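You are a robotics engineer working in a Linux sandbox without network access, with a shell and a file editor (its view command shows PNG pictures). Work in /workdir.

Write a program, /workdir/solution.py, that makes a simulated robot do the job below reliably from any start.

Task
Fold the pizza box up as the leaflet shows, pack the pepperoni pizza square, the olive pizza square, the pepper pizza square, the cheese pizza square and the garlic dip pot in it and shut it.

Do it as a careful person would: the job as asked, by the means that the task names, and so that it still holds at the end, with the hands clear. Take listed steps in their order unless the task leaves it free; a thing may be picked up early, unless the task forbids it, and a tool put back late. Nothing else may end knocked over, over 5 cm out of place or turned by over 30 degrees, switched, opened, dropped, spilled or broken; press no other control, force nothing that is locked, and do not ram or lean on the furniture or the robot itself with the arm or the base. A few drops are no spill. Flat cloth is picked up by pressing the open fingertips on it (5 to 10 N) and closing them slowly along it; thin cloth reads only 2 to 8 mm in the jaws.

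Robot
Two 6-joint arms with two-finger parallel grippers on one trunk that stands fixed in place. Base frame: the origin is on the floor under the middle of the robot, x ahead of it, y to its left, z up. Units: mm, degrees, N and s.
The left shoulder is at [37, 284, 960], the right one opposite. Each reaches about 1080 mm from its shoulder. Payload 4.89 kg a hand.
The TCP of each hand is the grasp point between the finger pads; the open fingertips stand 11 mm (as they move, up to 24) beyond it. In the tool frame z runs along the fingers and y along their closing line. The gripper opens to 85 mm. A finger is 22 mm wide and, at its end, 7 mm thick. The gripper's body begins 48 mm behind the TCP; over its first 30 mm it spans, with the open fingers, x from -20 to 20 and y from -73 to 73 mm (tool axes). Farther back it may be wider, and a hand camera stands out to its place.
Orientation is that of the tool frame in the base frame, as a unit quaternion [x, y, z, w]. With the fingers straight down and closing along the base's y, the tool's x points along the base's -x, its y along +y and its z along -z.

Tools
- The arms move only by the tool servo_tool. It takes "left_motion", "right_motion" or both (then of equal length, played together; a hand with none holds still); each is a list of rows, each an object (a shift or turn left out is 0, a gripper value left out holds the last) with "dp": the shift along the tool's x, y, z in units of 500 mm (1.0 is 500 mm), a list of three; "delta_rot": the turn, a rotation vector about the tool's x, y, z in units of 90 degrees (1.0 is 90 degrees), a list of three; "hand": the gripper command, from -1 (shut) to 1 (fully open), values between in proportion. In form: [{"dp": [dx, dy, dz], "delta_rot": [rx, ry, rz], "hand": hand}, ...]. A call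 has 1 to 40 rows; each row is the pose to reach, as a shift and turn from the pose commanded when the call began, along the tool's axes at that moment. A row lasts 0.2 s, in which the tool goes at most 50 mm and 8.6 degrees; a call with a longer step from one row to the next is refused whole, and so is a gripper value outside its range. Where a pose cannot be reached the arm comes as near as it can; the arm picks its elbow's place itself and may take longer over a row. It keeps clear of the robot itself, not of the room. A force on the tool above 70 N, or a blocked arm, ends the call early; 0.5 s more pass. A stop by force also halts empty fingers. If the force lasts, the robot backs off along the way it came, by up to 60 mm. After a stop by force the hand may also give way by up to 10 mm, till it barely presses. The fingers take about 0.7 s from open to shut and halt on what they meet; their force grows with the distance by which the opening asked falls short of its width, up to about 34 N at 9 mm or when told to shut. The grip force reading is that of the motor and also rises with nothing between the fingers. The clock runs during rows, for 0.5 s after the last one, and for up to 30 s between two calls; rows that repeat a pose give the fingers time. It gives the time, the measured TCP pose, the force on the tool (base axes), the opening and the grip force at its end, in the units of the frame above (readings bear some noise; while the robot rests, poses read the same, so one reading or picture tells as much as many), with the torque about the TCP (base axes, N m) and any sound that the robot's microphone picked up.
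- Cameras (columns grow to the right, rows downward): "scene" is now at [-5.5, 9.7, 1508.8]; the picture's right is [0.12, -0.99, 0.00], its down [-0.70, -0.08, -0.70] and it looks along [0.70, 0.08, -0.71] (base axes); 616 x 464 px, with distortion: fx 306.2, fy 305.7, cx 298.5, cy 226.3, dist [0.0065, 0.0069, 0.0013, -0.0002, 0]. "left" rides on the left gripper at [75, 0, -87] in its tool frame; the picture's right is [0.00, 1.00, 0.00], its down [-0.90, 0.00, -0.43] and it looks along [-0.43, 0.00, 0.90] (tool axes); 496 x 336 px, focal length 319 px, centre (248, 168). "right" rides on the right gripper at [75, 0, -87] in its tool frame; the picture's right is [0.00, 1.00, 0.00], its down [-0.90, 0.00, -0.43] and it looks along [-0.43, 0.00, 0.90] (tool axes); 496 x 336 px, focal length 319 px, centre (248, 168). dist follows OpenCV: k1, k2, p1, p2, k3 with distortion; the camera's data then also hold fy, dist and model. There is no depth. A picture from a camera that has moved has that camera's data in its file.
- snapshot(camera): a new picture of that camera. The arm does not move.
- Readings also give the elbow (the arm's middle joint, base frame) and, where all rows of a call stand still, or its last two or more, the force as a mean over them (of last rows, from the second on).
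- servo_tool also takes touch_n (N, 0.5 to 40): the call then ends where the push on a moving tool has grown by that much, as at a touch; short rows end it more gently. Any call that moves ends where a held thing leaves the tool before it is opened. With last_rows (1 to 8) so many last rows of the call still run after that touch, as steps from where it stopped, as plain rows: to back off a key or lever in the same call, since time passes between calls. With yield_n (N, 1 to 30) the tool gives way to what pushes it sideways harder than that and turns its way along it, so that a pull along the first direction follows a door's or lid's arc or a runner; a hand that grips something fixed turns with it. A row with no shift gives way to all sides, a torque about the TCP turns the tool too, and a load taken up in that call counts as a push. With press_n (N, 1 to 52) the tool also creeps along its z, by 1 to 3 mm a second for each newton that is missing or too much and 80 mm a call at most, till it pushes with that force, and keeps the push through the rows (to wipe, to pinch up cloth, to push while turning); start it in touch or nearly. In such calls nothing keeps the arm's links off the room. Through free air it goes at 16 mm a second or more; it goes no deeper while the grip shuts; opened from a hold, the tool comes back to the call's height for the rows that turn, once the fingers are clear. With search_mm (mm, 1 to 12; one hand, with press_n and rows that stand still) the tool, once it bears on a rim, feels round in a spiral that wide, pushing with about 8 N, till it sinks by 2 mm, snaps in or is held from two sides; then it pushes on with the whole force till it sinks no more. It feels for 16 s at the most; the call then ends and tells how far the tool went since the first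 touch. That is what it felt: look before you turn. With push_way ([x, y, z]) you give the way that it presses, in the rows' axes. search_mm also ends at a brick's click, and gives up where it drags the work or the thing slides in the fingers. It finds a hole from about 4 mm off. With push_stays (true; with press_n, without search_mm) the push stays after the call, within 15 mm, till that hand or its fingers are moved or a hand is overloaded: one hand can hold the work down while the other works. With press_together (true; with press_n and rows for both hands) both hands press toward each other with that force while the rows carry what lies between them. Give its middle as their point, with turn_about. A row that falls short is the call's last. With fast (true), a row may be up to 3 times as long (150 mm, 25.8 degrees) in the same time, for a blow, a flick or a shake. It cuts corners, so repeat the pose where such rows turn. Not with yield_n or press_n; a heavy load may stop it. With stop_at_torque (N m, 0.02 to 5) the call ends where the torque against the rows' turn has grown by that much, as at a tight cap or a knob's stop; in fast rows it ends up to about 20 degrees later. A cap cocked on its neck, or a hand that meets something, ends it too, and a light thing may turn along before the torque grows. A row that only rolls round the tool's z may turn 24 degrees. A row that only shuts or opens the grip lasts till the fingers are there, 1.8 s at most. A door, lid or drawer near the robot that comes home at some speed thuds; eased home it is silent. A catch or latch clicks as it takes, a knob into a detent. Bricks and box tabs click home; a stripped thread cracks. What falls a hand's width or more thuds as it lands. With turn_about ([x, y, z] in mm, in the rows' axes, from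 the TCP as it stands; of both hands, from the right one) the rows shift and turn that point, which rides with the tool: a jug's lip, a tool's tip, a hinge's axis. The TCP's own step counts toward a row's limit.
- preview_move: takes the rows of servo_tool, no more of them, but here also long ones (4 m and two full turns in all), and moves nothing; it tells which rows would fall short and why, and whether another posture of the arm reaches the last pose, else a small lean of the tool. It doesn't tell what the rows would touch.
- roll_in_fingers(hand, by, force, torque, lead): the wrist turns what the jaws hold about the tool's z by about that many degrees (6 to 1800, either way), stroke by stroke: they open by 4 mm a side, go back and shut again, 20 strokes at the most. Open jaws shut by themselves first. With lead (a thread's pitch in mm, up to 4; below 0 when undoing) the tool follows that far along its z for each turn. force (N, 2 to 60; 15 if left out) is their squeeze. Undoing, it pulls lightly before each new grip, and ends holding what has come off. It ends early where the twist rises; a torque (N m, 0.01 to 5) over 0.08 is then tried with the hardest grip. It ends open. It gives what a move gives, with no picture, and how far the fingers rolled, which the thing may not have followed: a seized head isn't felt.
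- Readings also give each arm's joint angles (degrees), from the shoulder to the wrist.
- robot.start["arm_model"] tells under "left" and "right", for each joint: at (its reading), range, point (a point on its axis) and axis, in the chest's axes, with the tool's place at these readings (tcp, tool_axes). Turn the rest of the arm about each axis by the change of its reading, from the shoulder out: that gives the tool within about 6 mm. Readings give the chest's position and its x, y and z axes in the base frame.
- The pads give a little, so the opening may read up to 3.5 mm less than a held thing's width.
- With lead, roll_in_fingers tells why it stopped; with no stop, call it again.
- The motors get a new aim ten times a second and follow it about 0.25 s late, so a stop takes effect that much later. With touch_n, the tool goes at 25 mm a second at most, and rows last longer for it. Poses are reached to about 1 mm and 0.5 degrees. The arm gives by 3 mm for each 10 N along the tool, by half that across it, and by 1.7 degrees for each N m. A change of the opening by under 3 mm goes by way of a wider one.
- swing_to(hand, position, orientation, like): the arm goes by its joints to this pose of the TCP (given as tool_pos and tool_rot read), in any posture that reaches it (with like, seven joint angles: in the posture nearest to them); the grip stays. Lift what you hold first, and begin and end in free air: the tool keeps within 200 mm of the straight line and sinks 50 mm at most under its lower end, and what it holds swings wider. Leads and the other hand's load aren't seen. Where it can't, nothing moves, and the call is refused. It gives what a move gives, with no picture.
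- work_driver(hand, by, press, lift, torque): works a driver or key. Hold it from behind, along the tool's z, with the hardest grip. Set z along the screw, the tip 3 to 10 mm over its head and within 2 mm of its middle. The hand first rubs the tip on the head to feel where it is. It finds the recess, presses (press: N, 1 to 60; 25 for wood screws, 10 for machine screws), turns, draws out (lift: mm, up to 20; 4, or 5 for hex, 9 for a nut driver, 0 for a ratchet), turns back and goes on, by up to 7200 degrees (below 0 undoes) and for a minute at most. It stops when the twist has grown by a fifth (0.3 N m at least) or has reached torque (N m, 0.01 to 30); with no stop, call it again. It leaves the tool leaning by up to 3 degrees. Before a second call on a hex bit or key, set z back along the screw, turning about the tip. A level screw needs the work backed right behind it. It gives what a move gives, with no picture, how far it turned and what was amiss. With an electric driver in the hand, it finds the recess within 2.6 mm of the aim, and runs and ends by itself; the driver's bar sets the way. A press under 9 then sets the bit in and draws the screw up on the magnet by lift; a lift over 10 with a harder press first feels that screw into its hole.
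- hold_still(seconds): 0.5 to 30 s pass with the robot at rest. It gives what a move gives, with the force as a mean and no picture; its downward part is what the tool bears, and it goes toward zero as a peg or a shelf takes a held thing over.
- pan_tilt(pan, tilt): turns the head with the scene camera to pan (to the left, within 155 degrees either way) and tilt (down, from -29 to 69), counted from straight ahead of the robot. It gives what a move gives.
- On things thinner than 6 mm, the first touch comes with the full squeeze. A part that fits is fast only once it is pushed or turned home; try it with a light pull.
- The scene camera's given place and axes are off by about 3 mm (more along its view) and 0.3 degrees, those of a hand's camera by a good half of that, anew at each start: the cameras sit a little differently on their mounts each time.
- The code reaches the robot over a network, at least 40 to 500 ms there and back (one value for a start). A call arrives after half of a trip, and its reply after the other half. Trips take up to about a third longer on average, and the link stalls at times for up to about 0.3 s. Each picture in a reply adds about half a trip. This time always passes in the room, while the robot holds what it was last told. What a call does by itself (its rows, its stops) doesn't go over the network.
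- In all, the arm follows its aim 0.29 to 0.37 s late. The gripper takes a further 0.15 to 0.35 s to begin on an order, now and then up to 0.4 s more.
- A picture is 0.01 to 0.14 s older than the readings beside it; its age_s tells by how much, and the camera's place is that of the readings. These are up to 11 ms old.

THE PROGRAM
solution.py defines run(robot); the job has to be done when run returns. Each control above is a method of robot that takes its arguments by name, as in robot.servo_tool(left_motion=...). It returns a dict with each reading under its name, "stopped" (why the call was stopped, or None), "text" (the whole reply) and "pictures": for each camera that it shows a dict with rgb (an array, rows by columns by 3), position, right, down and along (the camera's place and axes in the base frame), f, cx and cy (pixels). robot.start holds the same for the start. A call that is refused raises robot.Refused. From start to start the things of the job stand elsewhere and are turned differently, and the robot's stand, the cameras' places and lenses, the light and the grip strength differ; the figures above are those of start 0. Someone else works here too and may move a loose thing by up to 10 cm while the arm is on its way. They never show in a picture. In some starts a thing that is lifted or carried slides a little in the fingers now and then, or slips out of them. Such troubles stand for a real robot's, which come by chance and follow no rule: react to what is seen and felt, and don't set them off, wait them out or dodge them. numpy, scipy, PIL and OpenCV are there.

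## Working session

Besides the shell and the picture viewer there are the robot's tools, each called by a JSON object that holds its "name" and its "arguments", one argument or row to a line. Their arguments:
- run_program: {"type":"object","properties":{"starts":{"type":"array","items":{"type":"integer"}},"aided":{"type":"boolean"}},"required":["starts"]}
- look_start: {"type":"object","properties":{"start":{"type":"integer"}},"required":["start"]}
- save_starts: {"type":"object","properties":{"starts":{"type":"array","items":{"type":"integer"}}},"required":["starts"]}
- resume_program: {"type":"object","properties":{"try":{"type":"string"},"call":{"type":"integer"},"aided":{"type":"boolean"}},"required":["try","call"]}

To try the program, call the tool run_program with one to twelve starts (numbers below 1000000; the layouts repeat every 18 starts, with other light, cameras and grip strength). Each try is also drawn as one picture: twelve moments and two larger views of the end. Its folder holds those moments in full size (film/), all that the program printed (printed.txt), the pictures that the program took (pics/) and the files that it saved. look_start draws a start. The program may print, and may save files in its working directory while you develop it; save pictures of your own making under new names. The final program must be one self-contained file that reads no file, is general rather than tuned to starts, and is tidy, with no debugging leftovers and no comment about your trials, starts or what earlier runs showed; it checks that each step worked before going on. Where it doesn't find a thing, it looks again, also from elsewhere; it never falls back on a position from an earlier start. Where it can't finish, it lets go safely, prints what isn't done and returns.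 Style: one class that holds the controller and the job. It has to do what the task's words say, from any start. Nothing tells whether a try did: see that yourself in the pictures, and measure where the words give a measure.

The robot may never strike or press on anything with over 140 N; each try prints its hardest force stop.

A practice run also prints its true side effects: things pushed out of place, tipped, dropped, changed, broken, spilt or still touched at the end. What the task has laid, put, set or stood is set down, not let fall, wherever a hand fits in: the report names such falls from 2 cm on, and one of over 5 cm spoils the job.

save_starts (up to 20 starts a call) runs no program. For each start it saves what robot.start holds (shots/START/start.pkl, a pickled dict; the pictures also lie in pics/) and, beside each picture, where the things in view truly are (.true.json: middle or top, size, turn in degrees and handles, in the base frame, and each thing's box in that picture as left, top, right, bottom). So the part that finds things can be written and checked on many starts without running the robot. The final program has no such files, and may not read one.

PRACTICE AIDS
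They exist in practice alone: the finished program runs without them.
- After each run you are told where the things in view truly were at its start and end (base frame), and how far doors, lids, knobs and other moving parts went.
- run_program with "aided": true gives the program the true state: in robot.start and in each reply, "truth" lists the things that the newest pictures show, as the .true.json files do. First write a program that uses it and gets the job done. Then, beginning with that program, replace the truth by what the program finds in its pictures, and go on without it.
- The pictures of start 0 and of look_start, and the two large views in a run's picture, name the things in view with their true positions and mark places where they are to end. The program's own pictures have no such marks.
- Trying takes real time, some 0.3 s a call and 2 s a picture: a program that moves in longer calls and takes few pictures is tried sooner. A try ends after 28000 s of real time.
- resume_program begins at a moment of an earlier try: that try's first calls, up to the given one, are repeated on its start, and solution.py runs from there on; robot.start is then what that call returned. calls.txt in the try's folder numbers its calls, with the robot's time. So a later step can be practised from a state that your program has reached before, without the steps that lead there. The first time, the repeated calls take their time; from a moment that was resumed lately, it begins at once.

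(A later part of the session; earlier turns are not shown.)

{"name": "run_program", "arguments": {
  "starts": [18,22,33,35,38,46],
  "aided": true
}}

```text
start 18: the program ran to its end; ended at 332 s after 181 calls; force stops 0; side effects: pizza box is still touched; picture: runs/038_start18/film.png
truly, at the start (base frame, mm): pizza box middle [799.0, 186.0, 741.0], turned 12.0 degrees; pepperoni pizza square middle [854.0, -198.0, 754.0], turned 90.0 degrees; pizza box inside top [798.0, 187.0, 743.0], turned 12.0 degrees; olive pizza square middle [859.0, -110.0, 754.0], turned 85.0 degrees; pepper pizza square middle [754.0, -193.0, 754.0], turned 83.0 degrees; cheese pizza square middle [759.0, -105.0, 754.0], turned 89.0 degrees; garlic dip pot middle [660.0, -144.0, 754.0], turned 87.0 degrees; pizza box left back ear middle [656.0, 284.0, 741.0], turned to 0.0 degrees (shut 90.0, open 0.0); pizza box left side middle [680.0, 161.0, 741.0], turned to 0.0 degrees (shut 90.0, open 0.0); pizza box back wall middle [774.0, 309.0, 741.0], turned to -0.0 degrees (shut 90.0, open 0.0); pizza box left lid wing middle [640.0, 408.0, 741.0], turned to 0.0 degrees (shut 90.0, open 0.0); pizza box left front ear middle [706.0, 37.0, 741.0], turned to -0.0 degrees (shut 90.0, open 0.0); pizza box lid middle [749.0, 427.0, 741.0], turned to 0.0 degrees (shut 90.0, open 0.0); pizza box front wall middle [824.0, 62.0, 741.0], turned to -0.0 degrees (shut 90.0, open 0.0); pizza box wall top middle [829.0, 36.0, 741.0], turned to 0.0 degrees (shut 90.0, open 0.0); pizza box right back ear middle [892.0, 332.0, 741.0], turned to 0.0 degrees (shut 90.0, open 0.0)
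truly, at the end (base frame, mm): pizza box middle [701.0, 126.0, 741.0], turned 9.0 degrees; pepperoni pizza square middle [854.0, -198.0, 754.0], turned 90.0 degrees; pizza box inside top [700.0, 128.0, 743.0], turned 9.0 degrees; olive pizza square middle [859.0, -110.0, 754.0], turned 85.0 degrees; pepper pizza square middle [754.0, -193.0, 754.0], turned 83.0 degrees; cheese pizza square middle [759.0, -105.0, 754.0], turned 89.0 degrees; garlic dip pot middle [660.0, -144.0, 754.0], turned 87.0 degrees; pizza box left side middle [605.0, 111.0, 766.0], turned to 89.2 degrees (shut 90.0, open 0.0); pizza box right lid wing middle [776.0, 362.0, 825.0], turned to 0.4 degrees (shut 90.0, open 0.0); pizza box left back ear middle [616.0, 213.0, 766.0], turned to 87.6 degrees (shut 90.0, open 0.0); pizza box inner wall middle [715.0, 32.0, 766.0], turned to 89.3 degrees (shut 90.0, open 0.0); pizza box wall top middle [716.0, 29.0, 790.0], turned to 89.9 degrees (shut 90.0, open 0.0); pizza box back wall middle [682.0, 248.0, 751.0], turned to 23.6 degrees (shut 90.0, open 0.0); pizza box right side middle [796.0, 141.0, 766.0], turned to 89.2 degrees (shut 90.0, open 0.0); pizza box right back ear middle [754.0, 234.0, 766.0], turned to 89.1 degrees (shut 90.0, open 0.0); pizza box lid flap middle [654.0, 427.0, 901.0], turned to 14.0 degrees (shut 90.0, open 0.0)
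truly, parts that move: pizza box left back ear turns from 90 (shut) to 0 (open) degrees: 0 at the start, -25.8 to 161.4 on the way, 87.6 at the end; pizza box left side turns from 90 (shut) to 0 (open) degrees: 0 at the start, 0 to 145.6 on the way, 89.2 at the end; pizza box back wall turns from 90 (shut) to 0 (open) degrees: -0 at the start, -0 to 85.5 on the way, 23.6 at the end; pizza box left lid wing turns from 90 (shut) to 0 (open) degrees: 0 at the start, 0 to 0 on the way, 0 at the end; pizza box left front ear turns from 90 (shut) to 0 (open) degrees: -0 at the start, -25.9 to 162.2 on the way, 97.3 at the end; pizza box lid turns from 90 (shut) to 0 (open) degrees: 0 at the start, -0.3 to 42.1 on the way, 15.3 at the end; pizza box front wall turns from 90 (shut) to 0 (open) degrees: -0 at the start, -0.1 to 91.4 on the way, 89.4 at the end; pizza box wall top turns from 90 (shut) to 0 (open) degrees: 0 at the start, 0 to 90.3 on the way, 89.9 at the end
332s #178 the fingers met the lid
Could not fold the lid's far wing in the fingers met the lid

start 22: the program ran to its end; ended at 825 s after 537 calls; force stops 0; side effects: none; picture: runs/038_start22/film.png
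truly, at the start (base frame, mm): pizza box middle [733.0, 188.0, 741.0], turned -7.0 degrees; pepperoni pizza square middle [505.0, -167.0, 754.0], turned 40.0 degrees; pizza box inside top [733.0, 190.0, 743.0], turned -7.0 degrees; olive pizza square middle [576.0, -115.0, 754.0], turned 35.0 degrees; pepper pizza square middle [446.0, -87.0, 754.0], turned 33.0 degrees; cheese pizza square middle [517.0, -34.0, 754.0], turned 39.0 degrees; garlic dip pot middle [423.0, 17.0, 754.0], turned 37.0 degrees; pizza box left back ear middle [629.0, 328.0, 741.0], turned to 0.0 degrees (shut 90.0, open 0.0); pizza box left side middle [613.0, 204.0, 741.0], turned to 0.0 degrees (shut 90.0, open 0.0); baking tray middle [483.0, -63.0, 744.0], turned 37.0 degrees; pizza box inner wall middle [710.0, 10.0, 741.0], turned to 0.0 degrees (shut 90.0, open 0.0); pizza box back wall middle [748.0, 313.0, 741.0], turned to -0.0 degrees (shut 90.0, open 0.0); pizza box wall top middle [713.0, 36.0, 741.0], turned to -0.0 degrees (shut 90.0, open 0.0); pizza box left lid wing middle [654.0, 450.0, 741.0], turned to 0.0 degrees (shut 90.0, open 0.0); pizza box front wall middle [717.0, 64.0, 741.0], turned to -0.0 degrees (shut 90.0, open 0.0); pizza box left front ear middle [597.0, 77.0, 741.0], turned to 0.0 degrees (shut 90.0, open 0.0)
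truly, at the end (base frame, mm): pizza box middle [659.0, 196.0, 741.0], turned 7.0 degrees; pepperoni pizza square middle [705.0, 248.0, 753.0], turned 5.0 degrees; pizza box inside top [659.0, 198.0, 743.0], turned 7.0 degrees; olive pizza square middle [603.0, 235.0, 753.0], turned 8.0 degrees; pepper pizza square middle [713.0, 158.0, 753.0], turned 6.0 degrees; cheese pizza square middle [614.0, 150.0, 753.0], turned 7.0 degrees; garlic dip pot middle [423.0, 17.0, 754.0], turned 36.0 degrees; pizza box wall top middle [671.0, 98.0, 790.0], turned to 89.0 degrees (shut 90.0, open 0.0); pizza box right front ear middle [738.0, 107.0, 766.0], turned to 89.6 degrees (shut 90.0, open 0.0); pizza box right side middle [755.0, 208.0, 766.0], turned to 89.1 degrees (shut 90.0, open 0.0); pizza box inner wall middle [670.0, 102.0, 766.0], turned to 90.2 degrees (shut 90.0, open 0.0); pizza box front wall middle [671.0, 95.0, 766.0], turned to 89.4 degrees (shut 90.0, open 0.0); pizza box right back ear middle [716.0, 303.0, 766.0], turned to 88.5 degrees (shut 90.0, open 0.0); pizza box left side middle [563.0, 184.0, 766.0], turned to 89.1 degrees (shut 90.0, open 0.0); pizza box back wall middle [644.0, 317.0, 754.0], turned to 32.3 degrees (shut 90.0, open 0.0); pizza box left back ear middle [578.0, 285.0, 766.0], turned to 89.4 degrees (shut 90.0, open 0.0)
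truly, parts that move: pizza box left back ear turns from 90 (shut) to 0 (open) degrees: 0 at the start, -21.6 to 165.3 on the way, 89.4 at the end; pizza box left side turns from 90 (shut) to 0 (open) degrees: 0 at the start, 0 to 144 on the way, 89.1 at the end; pizza box inner wall turns from 90 (shut) to 0 (open) degrees: 0 at the start, 0 to 121.3 on the way, 90.2 at the end; pizza box back wall turns from 90 (shut) to 0 (open) degrees: -0 at the start, -0.2 to 89.4 on the way, 32.3 at the end; pizza box wall top turns from 90 (shut) to 0 (open) degrees: -0 at the start, -0 to 89.5 on the way, 89 at the end; pizza box left lid wing turns from 90 (shut) to 0 (open) degrees: 0 at the start, 0 to 171 on the way, 96.2 at the end; pizza box front wall turns from 90 (shut) to 0 (open) degrees: -0 at the start, -0.2 to 91.5 on the way, 89.4 at the end; pizza box left front ear turns from 90 (shut) to 0 (open) degrees: 0 at the start, -21.6 to 166.3 on the way, 89.6 at the end
824s #534 the cheese pizza square does not stay in its place
Could not pack the cheese pizza square the cheese pizza square does not stay in its place

start 33: the program ran to its end; ended at 275 s after 136 calls; force stops 0; side effects: pizza box is still touched; picture: runs/038_start33/film.png
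truly, at the start (base frame, mm): pizza box middle [799.0, 319.0, 741.0], turned 21.0 degrees; pepperoni pizza square middle [716.0, -19.0, 754.0], turned -89.0 degrees; pizza box inside top [799.0, 320.0, 743.0], turned 21.0 degrees; olive pizza square middle [713.0, -107.0, 754.0], turned -94.0 degrees; pepper pizza square middle [816.0, -23.0, 754.0], turned -96.0 degrees; cheese pizza square middle [813.0, -111.0, 754.0], turned -90.0 degrees; garlic dip pot middle [911.0, -70.0, 754.0], turned -92.0 degrees; pizza box left side middle [687.0, 276.0, 741.0], turned to 0.0 degrees (shut 90.0, open 0.0); pizza box left back ear middle [642.0, 393.0, 741.0], turned to 0.0 degrees (shut 90.0, open 0.0); pizza box left front ear middle [733.0, 157.0, 741.0], turned to -0.0 degrees (shut 90.0, open 0.0); pizza box left lid wing middle [606.0, 512.0, 741.0], turned to 0.0 degrees (shut 90.0, open 0.0); pizza box back wall middle [754.0, 436.0, 741.0], turned to -0.0 degrees (shut 90.0, open 0.0); baking tray middle [811.0, -67.0, 744.0], turned -92.0 degrees; pizza box lid middle [711.0, 549.0, 741.0], turned to 0.0 degrees (shut 90.0, open 0.0); pizza box front wall middle [844.0, 201.0, 741.0], turned to -0.0 degrees (shut 90.0, open 0.0); pizza box wall top middle [854.0, 176.0, 741.0], turned to 0.0 degrees (shut 90.0, open 0.0)
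truly, at the end (base frame, mm): pizza box middle [694.0, 278.0, 741.0], turned -2.0 degrees; pizza box inside top [694.0, 280.0, 743.0], turned -2.0 degrees; pepper pizza square middle [816.0, -23.0, 754.0], turned -96.0 degrees; cheese pizza square middle [813.0, -111.0, 754.0], turned -90.0 degrees; garlic dip pot middle [911.0, -70.0, 754.0], turned -92.0 degrees; pizza box inner wall middle [691.0, 169.0, 798.0], turned to 40.4 degrees (shut 90.0, open 0.0); pizza box wall top middle [690.0, 148.0, 782.0], turned to 57.2 degrees (shut 90.0, open 0.0); pizza box back wall middle [698.0, 404.0, 742.0], turned to 0.3 degrees (shut 90.0, open 0.0); pizza box front wall middle [690.0, 162.0, 760.0], turned to 51.1 degrees (shut 90.0, open 0.0); pizza box right back ear middle [770.0, 375.0, 769.0], turned to 89.3 degrees (shut 90.0, open 0.0); pizza box left back ear middle [617.0, 379.0, 773.0], turned to 89.8 degrees (shut 90.0, open 0.0); pizza box right side middle [794.0, 275.0, 765.0], turned to 82.7 degrees (shut 90.0, open 0.0); pizza box left side middle [589.0, 282.0, 764.0], turned to 69.4 degrees (shut 90.0, open 0.0); pizza box lid middle [702.0, 525.0, 742.0], turned to -0.4 degrees (shut 90.0, open 0.0); pizza box left lid wing middle [591.0, 531.0, 742.0], turned to 0.1 degrees (shut 90.0, open 0.0); baking tray middle [811.0, -67.0, 744.0], turned -92.0 degrees
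truly, parts that move: pizza box left side turns from 90 (shut) to 0 (open) degrees: 0 at the start, 0 to 129 on the way, 69.4 at the end; pizza box left back ear turns from 90 (shut) to 0 (open) degrees: 0 at the start, 0 to 164.8 on the way, 89.8 at the end; pizza box left front ear turns from 90 (shut) to 0 (open) degrees: -0 at the start, -68.1 to 0.1 on the way, -25.8 at the end; pizza box left lid wing turns from 90 (shut) to 0 (open) degrees: 0 at the start, 0 to 0.1 on the way, 0.1 at the end; pizza box back wall turns from 90 (shut) to 0 (open) degrees: -0 at the start, -0 to 1.9 on the way, 0.3 at the end; pizza box lid turns from 90 (shut) to 0 (open) degrees: 0 at the start, -0.4 to 0.2 on the way, -0.4 at the end; pizza box front wall turns from 90 (shut) to 0 (open) degrees: -0 at the start, -0.1 to 88.7 on the way, 51.1 at the end; pizza box wall top turns from 90 (shut) to 0 (open) degrees: 0 at the start, 0 to 97.1 on the way, 57.2 at the end
273s #133 the tabs did not click into their slots
Could not lock the front wall the tabs did not click into their slots

start 35: the program ran to its end; ended at 457 s after 193 calls; force stops 0; side effects: pizza box is still touched; picture: runs/038_start35/film.png
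truly, at the start (base frame, mm): pizza box middle [779.0, 205.0, 741.0], turned -13.0 degrees; pepperoni pizza square middle [741.0, -66.0, 754.0], turned -85.0 degrees; pizza box inside top [779.0, 207.0, 743.0], turned -13.0 degrees; olive pizza square middle [745.0, -154.0, 754.0], turned -90.0 degrees; pepper pizza square middle [841.0, -62.0, 754.0], turned -92.0 degrees; cheese pizza square middle [845.0, -150.0, 754.0], turned -86.0 degrees; garlic dip pot middle [940.0, -103.0, 754.0], turned -88.0 degrees; pizza box left side middle [661.0, 232.0, 741.0], turned to -0.0 degrees (shut 90.0, open 0.0); pizza box left back ear middle [689.0, 354.0, 742.0], turned to 0.0 degrees (shut 90.0, open 0.0); pizza box back wall middle [806.0, 328.0, 741.0], turned to -0.0 degrees (shut 90.0, open 0.0); pizza box left front ear middle [634.0, 107.0, 741.0], turned to -0.0 degrees (shut 90.0, open 0.0); pizza box left lid wing middle [725.0, 473.0, 741.0], turned to 0.0 degrees (shut 90.0, open 0.0); pizza box front wall middle [752.0, 82.0, 741.0], turned to -0.0 degrees (shut 90.0, open 0.0); pizza box wall top middle [746.0, 56.0, 741.0], turned to -0.0 degrees (shut 90.0, open 0.0); pizza box lid middle [833.0, 446.0, 741.0], turned to 0.0 degrees (shut 90.0, open 0.0); pizza box right side middle [897.0, 179.0, 741.0], turned to 0.0 degrees (shut 90.0, open 0.0)
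truly, at the end (base frame, mm): pizza box middle [747.0, 164.0, 741.0], turned 9.0 degrees; pizza box inside top [747.0, 166.0, 743.0], turned 9.0 degrees; pepper pizza square middle [842.0, -64.0, 754.0], turned -92.0 degrees; cheese pizza square middle [845.0, -152.0, 754.0], turned -86.0 degrees; garlic dip pot middle [940.0, -104.0, 754.0], turned -88.0 degrees; pizza box left side middle [652.0, 150.0, 766.0], turned to 89.0 degrees (shut 90.0, open 0.0); pizza box left back ear middle [664.0, 251.0, 766.0], turned to 89.7 degrees (shut 90.0, open 0.0); pizza box inner wall middle [762.0, 70.0, 766.0], turned to 93.2 degrees (shut 90.0, open 0.0); pizza box lid flap middle [706.0, 442.0, 928.0], turned to 3.7 degrees (shut 90.0, open 0.0); pizza box wall top middle [762.0, 67.0, 790.0], turned to 85.9 degrees (shut 90.0, open 0.0); pizza box back wall middle [729.0, 285.0, 754.0], turned to 32.2 degrees (shut 90.0, open 0.0); pizza box right side middle [843.0, 178.0, 766.0], turned to 89.0 degrees (shut 90.0, open 0.0); pizza box right back ear middle [802.0, 271.0, 766.0], turned to 90.6 degrees (shut 90.0, open 0.0); pizza box left lid wing middle [622.0, 342.0, 854.0], turned to 72.6 degrees (shut 90.0, open 0.0); pizza box lid middle [717.0, 368.0, 840.0], turned to 16.6 degrees (shut 90.0, open 0.0); pizza box right lid wing middle [807.0, 369.0, 854.0], turned to 97.7 degrees (shut 90.0, open 0.0)
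truly, parts that move: pizza box left side turns from 90 (shut) to 0 (open) degrees: -0 at the start, -0 to 146.1 on the way, 89 at the end; pizza box left back ear turns from 90 (shut) to 0 (open) degrees: 0 at the start, -27.2 to 162.9 on the way, 89.7 at the end; pizza box back wall turns from 90 (shut) to 0 (open) degrees: -0 at the start, -0.1 to 88.4 on the way, 32.2 at the end; pizza box left front ear turns from 90 (shut) to 0 (open) degrees: -0 at the start, -27.3 to 162.5 on the way, 93.3 at the end; pizza box left lid wing turns from 90 (shut) to 0 (open) degrees: 0 at the start, -1.5 to 125 on the way, 72.6 at the end; pizza box front wall turns from 90 (shut) to 0 (open) degrees: -0 at the start, -0.1 to 90.8 on the way, 89.4 at the end; pizza box wall top turns from 90 (shut) to 0 (open) degrees: -0 at the start, -0 to 86.2 on the way, 85.9 at the end; pizza box lid turns from 90 (shut) to 0 (open) degrees: 0 at the start, -0.2 to 43.5 on the way, 16.6 at the end
455s #190 the wing is not pinched flat
Could not fold the lid's near wing in the wing is not pinched flat

start 38: the program ran to its end; ended at 661 s after 380 calls; force stops 0; side effects: none; picture: runs/038_start38/film.png
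truly, at the start (base frame, mm): pizza box middle [758.0, 248.0, 741.0], turned 24.0 degrees; pepperoni pizza square middle [972.0, -151.0, 754.0], turned 102.0 degrees; pizza box inside top [758.0, 249.0, 743.0], turned 24.0 degrees; olive pizza square middle [958.0, -64.0, 754.0], turned 97.0 degrees; pepper pizza square middle [873.0, -168.0, 754.0], turned 95.0 degrees; cheese pizza square middle [859.0, -81.0, 754.0], turned 101.0 degrees; garlic dip pot middle [770.0, -140.0, 754.0], turned 99.0 degrees; pizza box left back ear middle [597.0, 313.0, 741.0], turned to 0.0 degrees (shut 90.0, open 0.0); pizza box left side middle [648.0, 199.0, 741.0], turned to 0.0 degrees (shut 90.0, open 0.0); pizza box left lid wing middle [556.0, 431.0, 741.0], turned to 0.0 degrees (shut 90.0, open 0.0); pizza box back wall middle [707.0, 363.0, 741.0], turned to -0.0 degrees (shut 90.0, open 0.0); pizza box lid middle [659.0, 473.0, 741.0], turned to 0.0 degrees (shut 90.0, open 0.0); pizza box left front ear middle [700.0, 82.0, 741.0], turned to -0.0 degrees (shut 90.0, open 0.0); pizza box right back ear middle [818.0, 411.0, 741.0], turned to 0.0 degrees (shut 90.0, open 0.0); pizza box front wall middle [809.0, 133.0, 741.0], turned to -0.0 degrees (shut 90.0, open 0.0); pizza box lid flap middle [612.0, 579.0, 741.0], turned to 0.0 degrees (shut 90.0, open 0.0)
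truly, at the end (base frame, mm): pizza box middle [697.0, 141.0, 741.0], turned 9.0 degrees; pepperoni pizza square middle [740.0, 196.0, 753.0], turned -173.0 degrees; pizza box inside top [697.0, 142.0, 743.0], turned 9.0 degrees; olive pizza square middle [641.0, 182.0, 753.0], turned -171.0 degrees; pepper pizza square middle [755.0, 106.0, 753.0], turned -172.0 degrees; cheese pizza square middle [656.0, 93.0, 753.0], turned -170.0 degrees; garlic dip pot middle [770.0, -140.0, 754.0], turned 99.0 degrees; pizza box wall top middle [712.0, 43.0, 790.0], turned to 84.9 degrees (shut 90.0, open 0.0); pizza box left side middle [601.0, 126.0, 766.0], turned to 88.9 degrees (shut 90.0, open 0.0); pizza box inner wall middle [712.0, 47.0, 767.0], turned to 94.2 degrees (shut 90.0, open 0.0); pizza box front wall middle [713.0, 40.0, 766.0], turned to 89.4 degrees (shut 90.0, open 0.0); pizza box left back ear middle [613.0, 227.0, 766.0], turned to 90.2 degrees (shut 90.0, open 0.0); pizza box right side middle [793.0, 156.0, 766.0], turned to 88.9 degrees (shut 90.0, open 0.0); pizza box back wall middle [679.0, 261.0, 755.0], turned to 34.4 degrees (shut 90.0, open 0.0); pizza box right back ear middle [751.0, 249.0, 766.0], turned to 89.5 degrees (shut 90.0, open 0.0); pizza box lid flap middle [658.0, 392.0, 937.0], turned to 60.5 degrees (shut 90.0, open 0.0)
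truly, parts that move: pizza box left back ear turns from 90 (shut) to 0 (open) degrees: 0 at the start, -25.2 to 165.1 on the way, 90.2 at the end; pizza box left side turns from 90 (shut) to 0 (open) degrees: 0 at the start, 0 to 145.4 on the way, 88.9 at the end; pizza box left lid wing turns from 90 (shut) to 0 (open) degrees: 0 at the start, -1.8 to 172 on the way, 97.3 at the end; pizza box back wall turns from 90 (shut) to 0 (open) degrees: -0 at the start, -0 to 89.1 on the way, 34.4 at the end; pizza box lid turns from 90 (shut) to 0 (open) degrees: 0 at the start, -0.3 to 43.1 on the way, 17.2 at the end; pizza box left front ear turns from 90 (shut) to 0 (open) degrees: -0 at the start, -25.3 to 164.7 on the way, 89.6 at the end; pizza box right back ear turns from 90 (shut) to 0 (open) degrees: 0 at the start, -25.1 to 164.3 on the way, 89.5 at the end; pizza box front wall turns from 90 (shut) to 0 (open) degrees: -0 at the start, -0.2 to 91.1 on the way, 89.4 at the end
660s #377 the cheese pizza square does not stay in its place
Could not pack the cheese pizza square the cheese pizza square does not stay in its place

start 46: the program ran to its end; ended at 772 s after 372 calls; force stops 0; side effects: none; picture: runs/038_start46/film.png
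truly, at the start (base frame, mm): pizza box middle [717.0, 258.0, 741.0], turned 2.0 degrees; pepperoni pizza square middle [965.0, -190.0, 754.0], turned 78.0 degrees; pizza box inside top [717.0, 260.0, 743.0], turned 2.0 degrees; olive pizza square middle [987.0, -105.0, 754.0], turned 73.0 degrees; pepper pizza square middle [868.0, -165.0, 754.0], turned 71.0 degrees; cheese pizza square middle [890.0, -80.0, 754.0], turned 77.0 degrees; garlic dip pot middle [785.0, -98.0, 754.0], turned 75.0 degrees; pizza box left side middle [596.0, 254.0, 741.0], turned to 0.0 degrees (shut 90.0, open 0.0); pizza box left back ear middle [593.0, 379.0, 741.0], turned to 0.0 degrees (shut 90.0, open 0.0); pizza box back wall middle [713.0, 384.0, 741.0], turned to -0.0 degrees (shut 90.0, open 0.0); pizza box left front ear middle [601.0, 127.0, 741.0], turned to -0.0 degrees (shut 90.0, open 0.0); pizza box left lid wing middle [598.0, 504.0, 741.0], turned to 0.0 degrees (shut 90.0, open 0.0); pizza box front wall middle [721.0, 132.0, 741.0], turned to -0.0 degrees (shut 90.0, open 0.0); pizza box lid middle [709.0, 504.0, 741.0], turned to 0.0 degrees (shut 90.0, open 0.0); pizza box wall top middle [722.0, 105.0, 741.0], turned to 0.0 degrees (shut 90.0, open 0.0); pizza box right side middle [838.0, 262.0, 741.0], turned to 0.0 degrees (shut 90.0, open 0.0)
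truly, at the end (base frame, mm): pizza box middle [691.0, 173.0, 741.0], turned 7.0 degrees; pepperoni pizza square middle [736.0, 227.0, 753.0], turned -174.0 degrees; pizza box inside top [691.0, 175.0, 743.0], turned 7.0 degrees; olive pizza square middle [635.0, 218.0, 753.0], turned -172.0 degrees; pepper pizza square middle [749.0, 136.0, 753.0], turned -172.0 degrees; cheese pizza square middle [649.0, 128.0, 753.0], turned -171.0 degrees; garlic dip pot middle [785.0, -98.0, 754.0], turned 75.0 degrees; pizza box wall top middle [704.0, 75.0, 790.0], turned to 84.7 degrees (shut 90.0, open 0.0); pizza box left side middle [595.0, 161.0, 766.0], turned to 88.9 degrees (shut 90.0, open 0.0); pizza box inner wall middle [703.0, 79.0, 767.0], turned to 94.4 degrees (shut 90.0, open 0.0); pizza box front wall middle [704.0, 72.0, 766.0], turned to 89.4 degrees (shut 90.0, open 0.0); pizza box left back ear middle [610.0, 262.0, 766.0], turned to 90.1 degrees (shut 90.0, open 0.0); pizza box right side middle [788.0, 185.0, 766.0], turned to 88.9 degrees (shut 90.0, open 0.0); pizza box back wall middle [676.0, 294.0, 755.0], turned to 33.1 degrees (shut 90.0, open 0.0); pizza box right back ear middle [748.0, 279.0, 766.0], turned to 90.0 degrees (shut 90.0, open 0.0); pizza box lid flap middle [659.0, 430.0, 934.0], turned to 61.7 degrees (shut 90.0, open 0.0)
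truly, parts that move: pizza box left side turns from 90 (shut) to 0 (open) degrees: 0 at the start, 0 to 145.1 on the way, 88.9 at the end; pizza box left back ear turns from 90 (shut) to 0 (open) degrees: 0 at the start, -24.4 to 164.8 on the way, 90.1 at the end; pizza box back wall turns from 90 (shut) to 0 (open) degrees: -0 at the start, -0 to 87.4 on the way, 33.1 at the end; pizza box left front ear turns from 90 (shut) to 0 (open) degrees: -0 at the start, -24.4 to 162.5 on the way, 89.6 at the end; pizza box left lid wing turns from 90 (shut) to 0 (open) degrees: 0 at the start, -1.1 to 172 on the way, 98.2 at the end; pizza box front wall turns from 90 (shut) to 0 (open) degrees: -0 at the start, -0.2 to 91 on the way, 89.4 at the end; pizza box lid turns from 90 (shut) to 0 (open) degrees: 0 at the start, -0.3 to 42.9 on the way, 17.2 at the end; pizza box wall top turns from 90 (shut) to 0 (open) degrees: 0 at the start, 0 to 85.1 on the way, 84.7 at the end
770s #369 the cheese pizza square does not stay in its place
Could not pack the cheese pizza square the cheese pizza square does not stay in its place
```

```bash
cd /workdir && sed -n '/STEP 12/,$p' runs/038_start46/log.txt | cut -c1-210 | awk 'NR<45 || /FOOD|STEP|FAIL|AFTER/' | head -110
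```

```text
STEP 12 pack the pepperoni pizza square call 200
#201 481s pack:1062 l tip[-171.5  266.6  338.9] e[-2.3 -2.6 -0.2] F[-0.6  0.4  0.5] w85 j-18 
#202 484s contents:959 r tip[  1.  -48.8 189.4] e[ 1.  -1.2 -1.9] F[-0.  -0.2  0.1] w85 j-67 
   FIT sr  q=23.9 [695.5 175.  740.4] 8.0 err[-0.5  0.1  0.4  0. ] BW=34 FW=89 IW=94 LBE=90 LS=89 LF=62 RBE=90 RS=89 WT=85
   FOOD
#205 489s look_for_food:944 r tip[ 133.7 -372.8  222.7] e[-0.4 -2.6 -3.3] F[-0.6 -0.4  1.2] w85 j-91 
   FOOD cheese [ 156.2 -281.1]70 e[-0.7 -1.4]; peppero[ 215.1 -400. ]70 e[-0.6 -0.9]; pepper [ 123.6 -361.4]64 e[ 0.4 -0.6]; olive p[ 247.7 -319.8]67 e[-1.8 -1.8]; garlic [  51.4 -283. ] e[ 1.  -0.1];
#207 494s pick:1007 r tip[ 213.5 -397.7  104.3] e[0.3 1.6 2. ] F[-0.  -0.2 -0.4] w85 j19 
   FOOD peppero[ 216.6 -400.2]70 e[ 0.9 -1.1]; olive p[ 249.2 -320. ]64 e[-0.3 -2. ];
#209 496s pick:1015 r tip[ 217.8 -398.8   41.8] e[1.9 1.1 0.5] F[ 0.4 -0.3 -1.4] w67 j19 
#210 498s pick:1016 r tip[ 215.6 -399.2   16.7] e[-0.4  0.7  0.4] F[ 0.2 -0.3  0.4] w67 j19 
#211 501s pick:1017 r tip[ 216.3 -399.7   13.4] e[-0.3  0.4  0.7] F[-0.1  0.2  0. ] w51 j19 
#212 503s place:1034 r tip[ 215.9 -399.8   48.4] e[-0.6  0.1 -0.6] F[ 0.3  0.2 -0.1] w51 j19 
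#213 507s place:1037 r tip[  80.5 -148.9   49.1] e[-0.7  1.   1.2] F[ 0.4 -0.3  0.2] w51 j-76 
#214 508s place:1040 r tip[  81.3 -150.3   74.3] e[ 0.5 -0.8 -0.2] F[ 0.   0.2 -0.8] w51 j-76 
#215 510s place:1041 r tip[52.7 49.8 74.4] e[1.7 0.7 0.5] F[ 0.3 -0.7 -0.1] w51 j-63 
   FIT sr  q=1.9 [695.5 175.  740.4] 7.7 err[-0.5  0.1  0.4 -0.3] BW=34 FW=89 IW=94 LBE=90 LS=89 L=17 RBE=90 RLW=98 RS=89 WT=85
   FOOD
#218 513s place:1052 r tip[51.5 49.3 65. ] e[0.5 0.2 1.3] F[ 0.2 -0.7 -0.7] w50 j-63 
#219 517s place:1053 r tip[50.7 48.9 14.8] e[-0.2 -0.2 10.9] F[-0.4 -0.6  0.5] w51 j-63 TOUCH
#220 519s place:1054 r tip[50.5 48.5 16.4] e[-0.1 -0.1  0.2] F[1.  0.4 0.3] w59 j-63 
#221 521s place:1056 r tip[51.1 49.  92.2] e[0.5 0.4 0.9] F[-0.9  0.4 -0.1] w59 j-63 
#222 523s contents:959 r tip[ -1.  -49.5 191.2] e[-1.  -1.9 -0.1] F[-0.  -0.2  0.6] w85 j-66 
   FIT sr  q=15.1 [695.9 174.7 740.4] 7.6 err[-0.1 -0.3  0.4 -0.4] BW=34 FW=89 IW=94 LBE=90 LS=89 LF=62 RBE=90 RS=89 WT=85
   FOOD peppero[50.3 47.7]-2 e[-0.8 -1.3];
   AFTER 12 err[-0.1 -0.3  0.4 -0.4] BW=34 FW=89 IW=94 LBE=90 LS=89 LF=62 RBE=90 RS=89 WT=85
STEP 13 pack the olive pizza square call 225
#226 527s pack:1062 l tip[-170.8  270.7  339.9] e[0.5 0.1 0.8] F[-0.1  0.   0.8] w85 j-18 
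#227 528s contents:959 r tip[ -0.9 -47.7 190.3] e[-0.9 -0.2 -1. ] F[-0.   0.5 -1. ] w85 j-66 
   FIT sr  q=15.0 [695.9 174.8 740.4] 7.9 err[-0.2 -0.2  0.4 -0.1] BW=34 FW=89 IW=94 LBE=90 LS=89 LF=62 RBE=90 RS=89 WT=85
   FOOD peppero[50.5 47.5]-2 e[-0.8 -1.1];
#230 533s look_for_food:944 r tip[ 136.2 -370.8  225.2] e[ 1.4 -1.4 -0.8] F[-0.  -0.3  0.5] w85 j-90 
   FOOD cheese [ 156.8 -280.3]70 e[-0.7 -1.4]; pepper [ 124.5 -360.7]64 e[ 0.4 -0.6]; olive p[ 250.1 -317.4]64 e[-0.1 -0.5]; garlic [  50.5 -282.3] e[-0.5  0.1];
#232 538s pick:1007 r tip[ 245.7 -314.6  103.3] e[-0.8  1.2 -0.2] F[ 0.   0.1 -0.3] w85 j30 
   FOOD olive p[ 251.6 -317.6]64 e[ 1.4 -0.7];
#234 540s pick:1015 r tip[ 250.3 -317.2   42.7] e[-0.  -0.2 -0.1] F[-0.5  0.2  0. ] w67 j30 
#235 543s pick:1016 r tip[ 249.2 -316.8   18.6] e[-1.1  0.3  0.8] F[-0.1 -1.1  0.2] w67 j30 
#236 545s pick:1017 r tip[ 250.5 -317.2   15.5] e[-1.2  0.5  1. ] F[-0.5 -0.  -0.7] w51 j30 
#237 547s place:1034 r tip[ 250.4 -317.    50.8] e[-0.7  0.5 -0.2] F[ 0.3 -0.  -0.3] w51 j30 
#238 551s place:1037 r tip[ 118.3 -150.3   49.2] e[-0.2 -0.3 -0.5] F[-0.1  0.8 -0.2] w51 j-82 
#239 552s place:1040 r tip[ 118.4 -150.5   75.1] e[-0.  -0.4 -0.3] F[ 0.9 -0.5  0. ] w51 j-82 
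#240 554s place:1041 r tip[-47.8  50.   76.4] e[3.2 0.9 0.7] F[-1.   0.7 -1. ] w51 j-64 
   FIT sr  q=0.9 [697.7 178.4 740.4] 7.4 err[ 2.1  3.1  0.4 -0.6] BW=34 FW=89 IW=94 LBE=90 LLW=98 LS=89 RBE=90 RS=89 WT=85
   FOOD garlic [-100.3   11.9] e[-151.2  297.2];
   FOOD olive p[-48.9  50.8]1 e[ 1.3 -1.3]; peppero[50.6 47.5]-2 e[-0.6 -0.5];
   AFTER 13 err[-0.1 -0.6  0.4 -0. ] BW=34 FW=89 IW=94 LBE=90 LS=89 LF=62 RBE=90 RS=89 WT=85
STEP 14 pack the pepper pizza square call 250
   FOOD olive p[-49.   50.7]1 e[ 1.6 -1.1]; peppero[50.5 47.6]-2 e[-0.3 -0.4];
   FOOD cheese [ 157.5 -280.2]70 e[-0.7 -1.4]; pepper [ 125.2 -360.6]64 e[ 0.4 -0.6]; garlic [  52.7 -282.4] e[ 1.  -0.1];
   FOOD cheese [ 159.  -280.4]70 e[ 0.8 -1.6]; pepper [ 125. -362.]64 e[ 0.2 -2. ];
   FOOD peppero[ 50.9 -52.9]0 e[  0.6 -97. ];
   FOOD olive p[-48.9  50.8]1 e[ 1.  -1.1]; pepper [ 52.7 -45.3]1 e[-0.  -0.9]; peppero[50.4 46. ]-2 e[-0.2 -1.9];
   AFTER 14 err[-0.4 -0.4  0.4 -0. ] BW=34 FW=89 IW=94 LBE=90 LS=89 LF=62 RBE=90 RFE=90 RS=89 WT=85
STEP 15 pack the cheese pizza square call 275
   FOOD olive p[-48.8  50.9]1 e[ 1.  -1.2]; pepper [ 52.9 -43.9]1 e[0.2 0.4]; peppero[50.7 47.3]-2 e[ 0.1 -0.6];
   FOOD cheese [ 155.9 -280.7]70 e[-0.7 -1.4]; garlic [  51.1 -282.4] e[ 1.  -0.1];
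   FOOD cheese [ 157.4 -280.9]70 e[ 0.8 -1.6];
   FOOD cheese [-52. -54.]1 e[-0.7  0.4];
   FOOD cheese [-49.7 -39.8]1 e[1.4 0.5]; pepper [ 52.8 -44. ]1 e[0.3 0.1]; olive p[-48.7  51. ]1 e[ 1.1 -1.5]; peppero[50.7 47.3]-2 e[ 0.2 -0.9];
   FOOD cheese [-51.2 -39.6]1 e[-0.1  0.7]; olive p[-50.2  51.2]1 e[-0.4 -1.3]; pepper [ 51.3 -43.7]1 e[-1.1  0.4]; cheese [49.3 47.5]-2 e[100.3  87.8];
   FOOD cheese [-56.6 -49. ]-4 e[-0.2 -1. ];
   FOOD cheese [-48.  -38.5]1 e[-0.3  0.2]; pepper [ 52.7 -44. ]1 e[0.2 0.1]; olive p[-48.7  51. ]1 e[ 1.  -1.5]; peppero[50.8 47.2]-2 e[ 0.1 -0.9];
   FOOD cheese [-48.  -38.5]1 e[-0.3  0.2]; olive p[-50.2  51.2]1 e[-0.5 -1.3]; pepper [ 51.3 -43.8]1 e[-1.3  0.3]; cheese [49.3 47.4]1 e[97.  86.1];
   FOOD
   FOOD cheese [-52.  -38.5]-2 e[ 0.1 -1. ]; olive p[-49.1  51.9]1 e[ 1.2 -0.1]; pepper [ 51.8 -43.1]1 e[-1.2  0.2]; peppero[50.2 47.8]-2 e[-0.9 -0.8];
   FOOD cheese [-52.  -38.5]-2 e[ 0.1 -1. ]; olive p[-50.6  52.1]1 e[-0.2  0.1]; pepper [ 51.8 -43.1]1 e[-1.2  0.2]; cheese [50.2 47.8]-2 e[102.3  85.4];
   FOOD
   FOOD cheese [-48.6 -37.7]2 e[0.1 0. ]; olive p[-49.4  51.6]2 e[ 1.  -0.6]; pepper [ 51.8 -44.4]2 e[-0.6 -0.9]; peppero[49.8 46.6]-1 e[-1.2 -1.9];
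   FOOD cheese [-48.6 -37.7]2 e[0.1 0. ]; olive p[-50.9  51.8]2 e[-0.5 -0.4]; pepper [ 50.3 -44.2]2 e[-2.  -0.7]; cheese [49.8 46.6]-1 e[98.5 84.3];
   FOOD
   FAILED the cheese pizza square does not stay in its place call 369
   AFTER 15 err[2.4 8.9 0.4 1.9] BW=33 FW=89 IW=94 LBE=90 LFE=90 LS=89 LF=62 RBE=90 RS=89 WT=85
```

```bash
cd /workdir && sed -n '/STEP 15/,$p' runs/038_start46/log.txt | cut -c1-190 | head -60; ls runs/038_start46/ | tail -50 | tr '\n' ' '
```

```text
STEP 15 pack the cheese pizza square call 275
#276 614s pack:1062 l tip[-169.5  272.   339.8] e[0.1 0.4 0.7] F[-0.2  0.8  0.5] w85 j-18 
#277 615s contents:959 r tip[  0.1 -45.9 192.7] e[0.1 1.7 1.4] F[-0.7  0.4 -0.2] w85 j-67 
   FIT sr  q=16.6 [695.7 174.4 740.4] 8.1 err[-0.4 -0.5  0.4  0.1] BW=34 FW=89 IW=94 LBE=90 LS=89 LF=62 RBE=90 RS=89 WT=85
   FOOD olive p[-48.8  50.9]1 e[ 1.  -1.2]; pepper [ 52.9 -43.9]1 e[0.2 0.4]; peppero[50.7 47.3]-2 e[ 0.1 -0.6];
#280 619s look_for_food:944 r tip[ 135.3 -367.1  226.3] e[1.5 2.5 0.3] F[-0.1 -0.5  0.1] w85 j-91 
   FOOD cheese [ 155.9 -280.7]70 e[-0.7 -1.4]; garlic [  51.1 -282.4] e[ 1.  -0.1];
#282 624s pick:1007 r tip[ 154.4 -279.1   99.7] e[-1.5  1.6 -1. ] F[ 0.5 -1.1  0.2] w85 j26 
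   FOOD cheese [ 157.4 -280.9]70 e[ 0.8 -1.6];
#284 627s pick:1015 r tip[ 157.7 -279.8   40.1] e[0.3 1.1 0.6] F[ 1.1  0.2 -1.3] w67 j26 
#285 629s pick:1016 r tip[ 156.  -281.5   13.5] e[-1.4 -0.6 -1. ] F[-0.  -0.3  0.3] w67 j26 
#286 632s pick:1017 r tip[ 156.  -281.5   10.2] e[-1.4 -0.6 -0.6] F[0.5 0.9 0.3] w51 j26 
#287 634s place:1034 r tip[ 154.8 -280.8   45.9] e[-1.9  0.4 -0.6] F[-0.3 -0.2 -0.9] w51 j26 
#288 637s place:1037 r tip[  84.3 -150.5   46.7] e[ 1.2 -0.5  0.7] F[-0.1 -0.2 -0.9] w51 j-75 
#289 639s place:1040 r tip[  84.3 -149.3   72.4] e[0.5 1.  0. ] F[-0.2 -0.6  0.3] w51 j-75 
#290 640s place:1041 r tip[-51.4 -46.3  71.5] e[-0.4  0.6 -0.5] F[-1.2  0.2 -0.7] w51 j-65 
   FIT sr  q=2.0 [695.4 182.  740.4] 7.9 err[ 0.4  7.   0.4 -0.1] BW=34 FW=89 IW=94 LBE=90 LFE=90 LS=89 LF=62 RBE=90 RS=89 WT=85
   FOOD cheese [-52. -54.]1 e[-0.7  0.4];
#293 643s place:1052 r tip[-50.4 -46.2  62. ] e[ 0.6  0.8 -0. ] F[ 0.2  0.1 -1.1] w51 j-65 
#294 647s place:1053 r tip[-51.3 -48.2   9.1] e[-0.3 -1.3  7.1] F[ 0.2 -0.5  1.2] w51 j-65 TOUCH
#295 650s place:1054 r tip[-51.4 -48.2  10.8] e[-0.1 -0.1  0.4] F[ 0.5 -0.7 -0.1] w59 j-65 
#296 652s place:1056 r tip[-50.8 -47.1  86. ] e[0.5 1.1 0.4] F[0.1 0.7 0.4] w59 j-65 
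#297 653s contents:959 r tip[ -2.3 -47.9 190.4] e[-2.3 -0.3 -1.1] F[-0.4  0.6 -0.2] w85 j-66 
   FIT sr  q=11.2 [695.8 174.2 740.4] 8.2 err[-0.3 -0.8  0.4  0.2] BW=34 FW=89 IW=94 LBE=90 LFE=90 LS=89 LF=62 RBE=90 RS=89 WT=85
   FOOD cheese [-49.7 -39.8]1 e[1.4 0.5]; pepper [ 52.8 -44. ]1 e[0.3 0.1]; olive p[-48.7  51. ]1 e[ 1.1 -1.5]; peppero[50.7 47.3]-2 e[ 0.2 -0.9];
#300 656s pick:1007 r tip[-49.  -41.8 102.9] e[ 0.7 -2.   2. ] F[ 0.7  0.1 -0.5] w85 j-66 
   FOOD cheese [-51.2 -39.6]1 e[-0.1  0.7]; olive p[-50.2  51.2]1 e[-0.4 -1.3]; pepper [ 51.3 -43.7]1 e[-1.1  0.4]; cheese [49.3 47.5]-2 e[100.3  87.8];
#302 659s pick:1015 r tip[-50.2 -40.   67.9] e[ 1.  -0.4  0.1] F[ 0.2  0.2 -0.7] w60 j-66 
#303 663s pick:1016 r tip[-51.  -39.1  12.2] e[ 0.3  0.5 -0.6] F[ 0.3 -0.  -0.3] w60 j-66 
#304 665s pick:1017 r tip[-50.9 -39.1  10.2] e[ 0.4  0.5 -0.7] F[ 0.4 -0.4 -0.2] w51 j-66 
#305 667s place:1034 r tip[-50.9 -38.1  46.1] e[ 0.2  1.2 -0.4] F[-0.3 -0.8 -0.7] w51 j-66 
#306 668s place:1041 r tip[-51.2 -46.4  73. ] e[-0.2  0.5  1. ] F[-0.1 -0.4 -0.5] w51 j-65 
   FIT sr  q=3.3 [694.  180.8 740.4] 7.0 err[-1.3  6.   0.4 -1. ] BW=34 FW=89 IW=94 LBE=90 LFE=90 LS=89 LF=62 RBE=90 RS=89 WT=85
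#309 671s place:1048 r tip[-51.2 -47.4  71.9] e[-0.1 -0.4 -0.1] F[-0.5 -0.4 -0.5] w51 j-64 
   FIT sr  q=4.5 [696.6 183.8 740.4] 9.6 err[2.  8.6 0.4 1.6] BW=34 FW=89 IW=94 LBE=90 LFE=90 LS=89 RBE=90 RS=89 WT=85
   FOOD cheese [-56.6 -49. ]-4 e[-0.2 -1. ];
#312 674s place:1052 r tip[-51.4 -45.8  61.4] e[-0.3 -0.4 -0.6] F[-0.1 -0.5  0.1] w51 j-66 
#313 678s place:1053 r tip[-51.3 -45.5  10.1] e[-0.2 -0.1  8.1] F[-0.2 -0.1  1.3] w51 j-66 TOUCH
#314 680s place:1054 r tip[-51.3 -45.6  11.9] e[-0.  -0.   0.4] F[-0.1  0.7 -0.9] w60 j-66 
#315 682s place:1056 r tip[-50.7 -44.2  86.2] e[ 0.6  1.3 -0.5] F[-0.5 -0.4  0.5] w60 j-66 
#316 684s contents:959 r tip[ -1.  -49.2 193.7] e[-1.  -1.5  2.3] F[ 0.6  0.3 -0.8] w85 j-68 
   FIT sr  q=14.3 [695.7 174.1 740.4] 8.2 err[-0.4 -0.8  0.4  0.2] BW=34 FW=89 IW=94 LBE=90 LFE=90 LS=89 LF=62 RBE=90 RS=89 WT=85
   FOOD cheese [-48.  -38.5]1 e[-0.3  0.2]; pepper [ 52.7 -44. ]1 e[0.2 0.1]; olive p[-48.7  51. ]1 e[ 1.  -1.5]; peppero[50.8 47.2]-2 e[ 0.1 -0.9];
#319 687s pick:1007 r tip[-49.4 -38.9 101.1] e[-1.4 -0.3  0.3] F[-0.5  0.6 -0.3] w85 j-66 
   FOOD cheese [-48.  -38.5]1 e[-0.3  0.2]; olive p[-50.2  51.2]1 e[-0.5 -1.3]; pepper [ 51.3 -43.8]1 e[-1.3  0.3]; cheese [49.3 47.4]1 e[97.  86.1];
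#321 689s pick:1015 r tip[-48.  -38.8  67.9] e[-0.  -0.2  0.1] F[-0.1  0.  -0.1] w60 j-66 
#322 693s pick:1016 r tip[-46.9 -39.1  12.6] e[ 1.1 -0.5 -0.2] F[ 0.5 -0.3  0.2] w60 j-66 
#323 696s pick:1017 r tip[-47.  -39.1  11. ] e[ 0.9 -0.6  0.3] F[-0.8  0.2  3.2] w50 j-66 
#324 698s place:1034 r tip[-47.1 -39.2  45.5] e[ 0.8 -0.6 -1.2] F[ 0.4 -0.3 -1.1] w50 j-66 
#325 699s place:1041 r tip[-51.5 -47.2  72. ] e[-0.5 -0.2  0. ] F[ 0.3 -0.   0. ] w50 j-65 
   FIT sr  q=2.6 [694.  180.6 740.4] 7.0 err[-1.3  5.8  0.4 -1. ] BW=34 FW=89 IW=94 LBE=90 LFE=90 LS=89 LF=62 RBE=90 RS=89 WT=85
   FOOD
#328 701s place:1052 r tip[-50.1 -47.6  61.6] e[ 0.9 -0.6 -0.4] F[ 0.1  0.5 -1. ] w50 j-64 
#329 705s place:1053 r tip[-50.9 -46.8  10.9] e[0.1 0.3 8.9] F[-0.3  0.   1.1] w50 j-64 TOUCH
#330 708s place:1054 r tip[-50.9 -46.8  12.6] e[-0.   0.   0.3] F[-0.3  0.1 -0.5] w59 j-64 
#331 710s place:1056 r tip[-50.4 -46.5  88.4] e[0.5 0.2 1. ] F[ 0.   0.3 -0.5] w59 j-64 
#332 711s contents:959 r tip[  0.3 -46.5 190.2] e[ 0.3  1.1 -1.2] F[ 0.7 -0.5 -0.1] w85 j-65 
   FIT sr  q=6.5 [692.7 173.1 740.4] 7.5 err[-0.4 -0.9  0.4 -0.5] BW=34 FW=89 IW=94 LBE=90 LFE=90 LS=89 LF=62 RBE=90 RS=89 WT=85
   FOOD cheese [-52.  -38.5]-2 e[ 0.1 -1. ]; olive p[-49.1  51.9]1 e[ 1.2 -0.1]; pepper [ 51.8 -43.1]1 e[-1.2  0.2]; peppero[50.2 47.8]-2 e[-0.9 -0.8];
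#335 714s pick:1007 r tip[-51.7 -38.5 101. ] e[0.3 0.1 0.2] F[ 0.1 -0.2 -0.4] w85 j-62 
p291_scene.pkl p292_right.pkl p298_scene.pkl p299_right.pkl p301_right.pkl p307_scene.pkl p308_right.pkl p310_scene.pkl p311_right.pkl p317_scene.pkl p318_right.pkl p320_right.pkl p326_scene.pkl p327_right.pkl p333_scene.pkl p334_right.pkl p336_right.pkl p342_scene.pkl p343_right.pkl p345_scene.pkl p346_right.pkl p352_scene.pkl p353_right.pkl p355_right.pkl p361_scene.pkl p362_right.pkl p364_scene.pkl p365_right.pkl p370_left.pkl p371_right.pkl p372_scene.pkl pics printed.txt s0.pkl s1.pkl s10.pkl s11.pkl s12.pkl s13.pkl s14.pkl s15.pkl s2.pkl s3.pkl s4.pkl s5.pkl s6.pkl s7.pkl s8.pkl s9.pkl solution.py 
```

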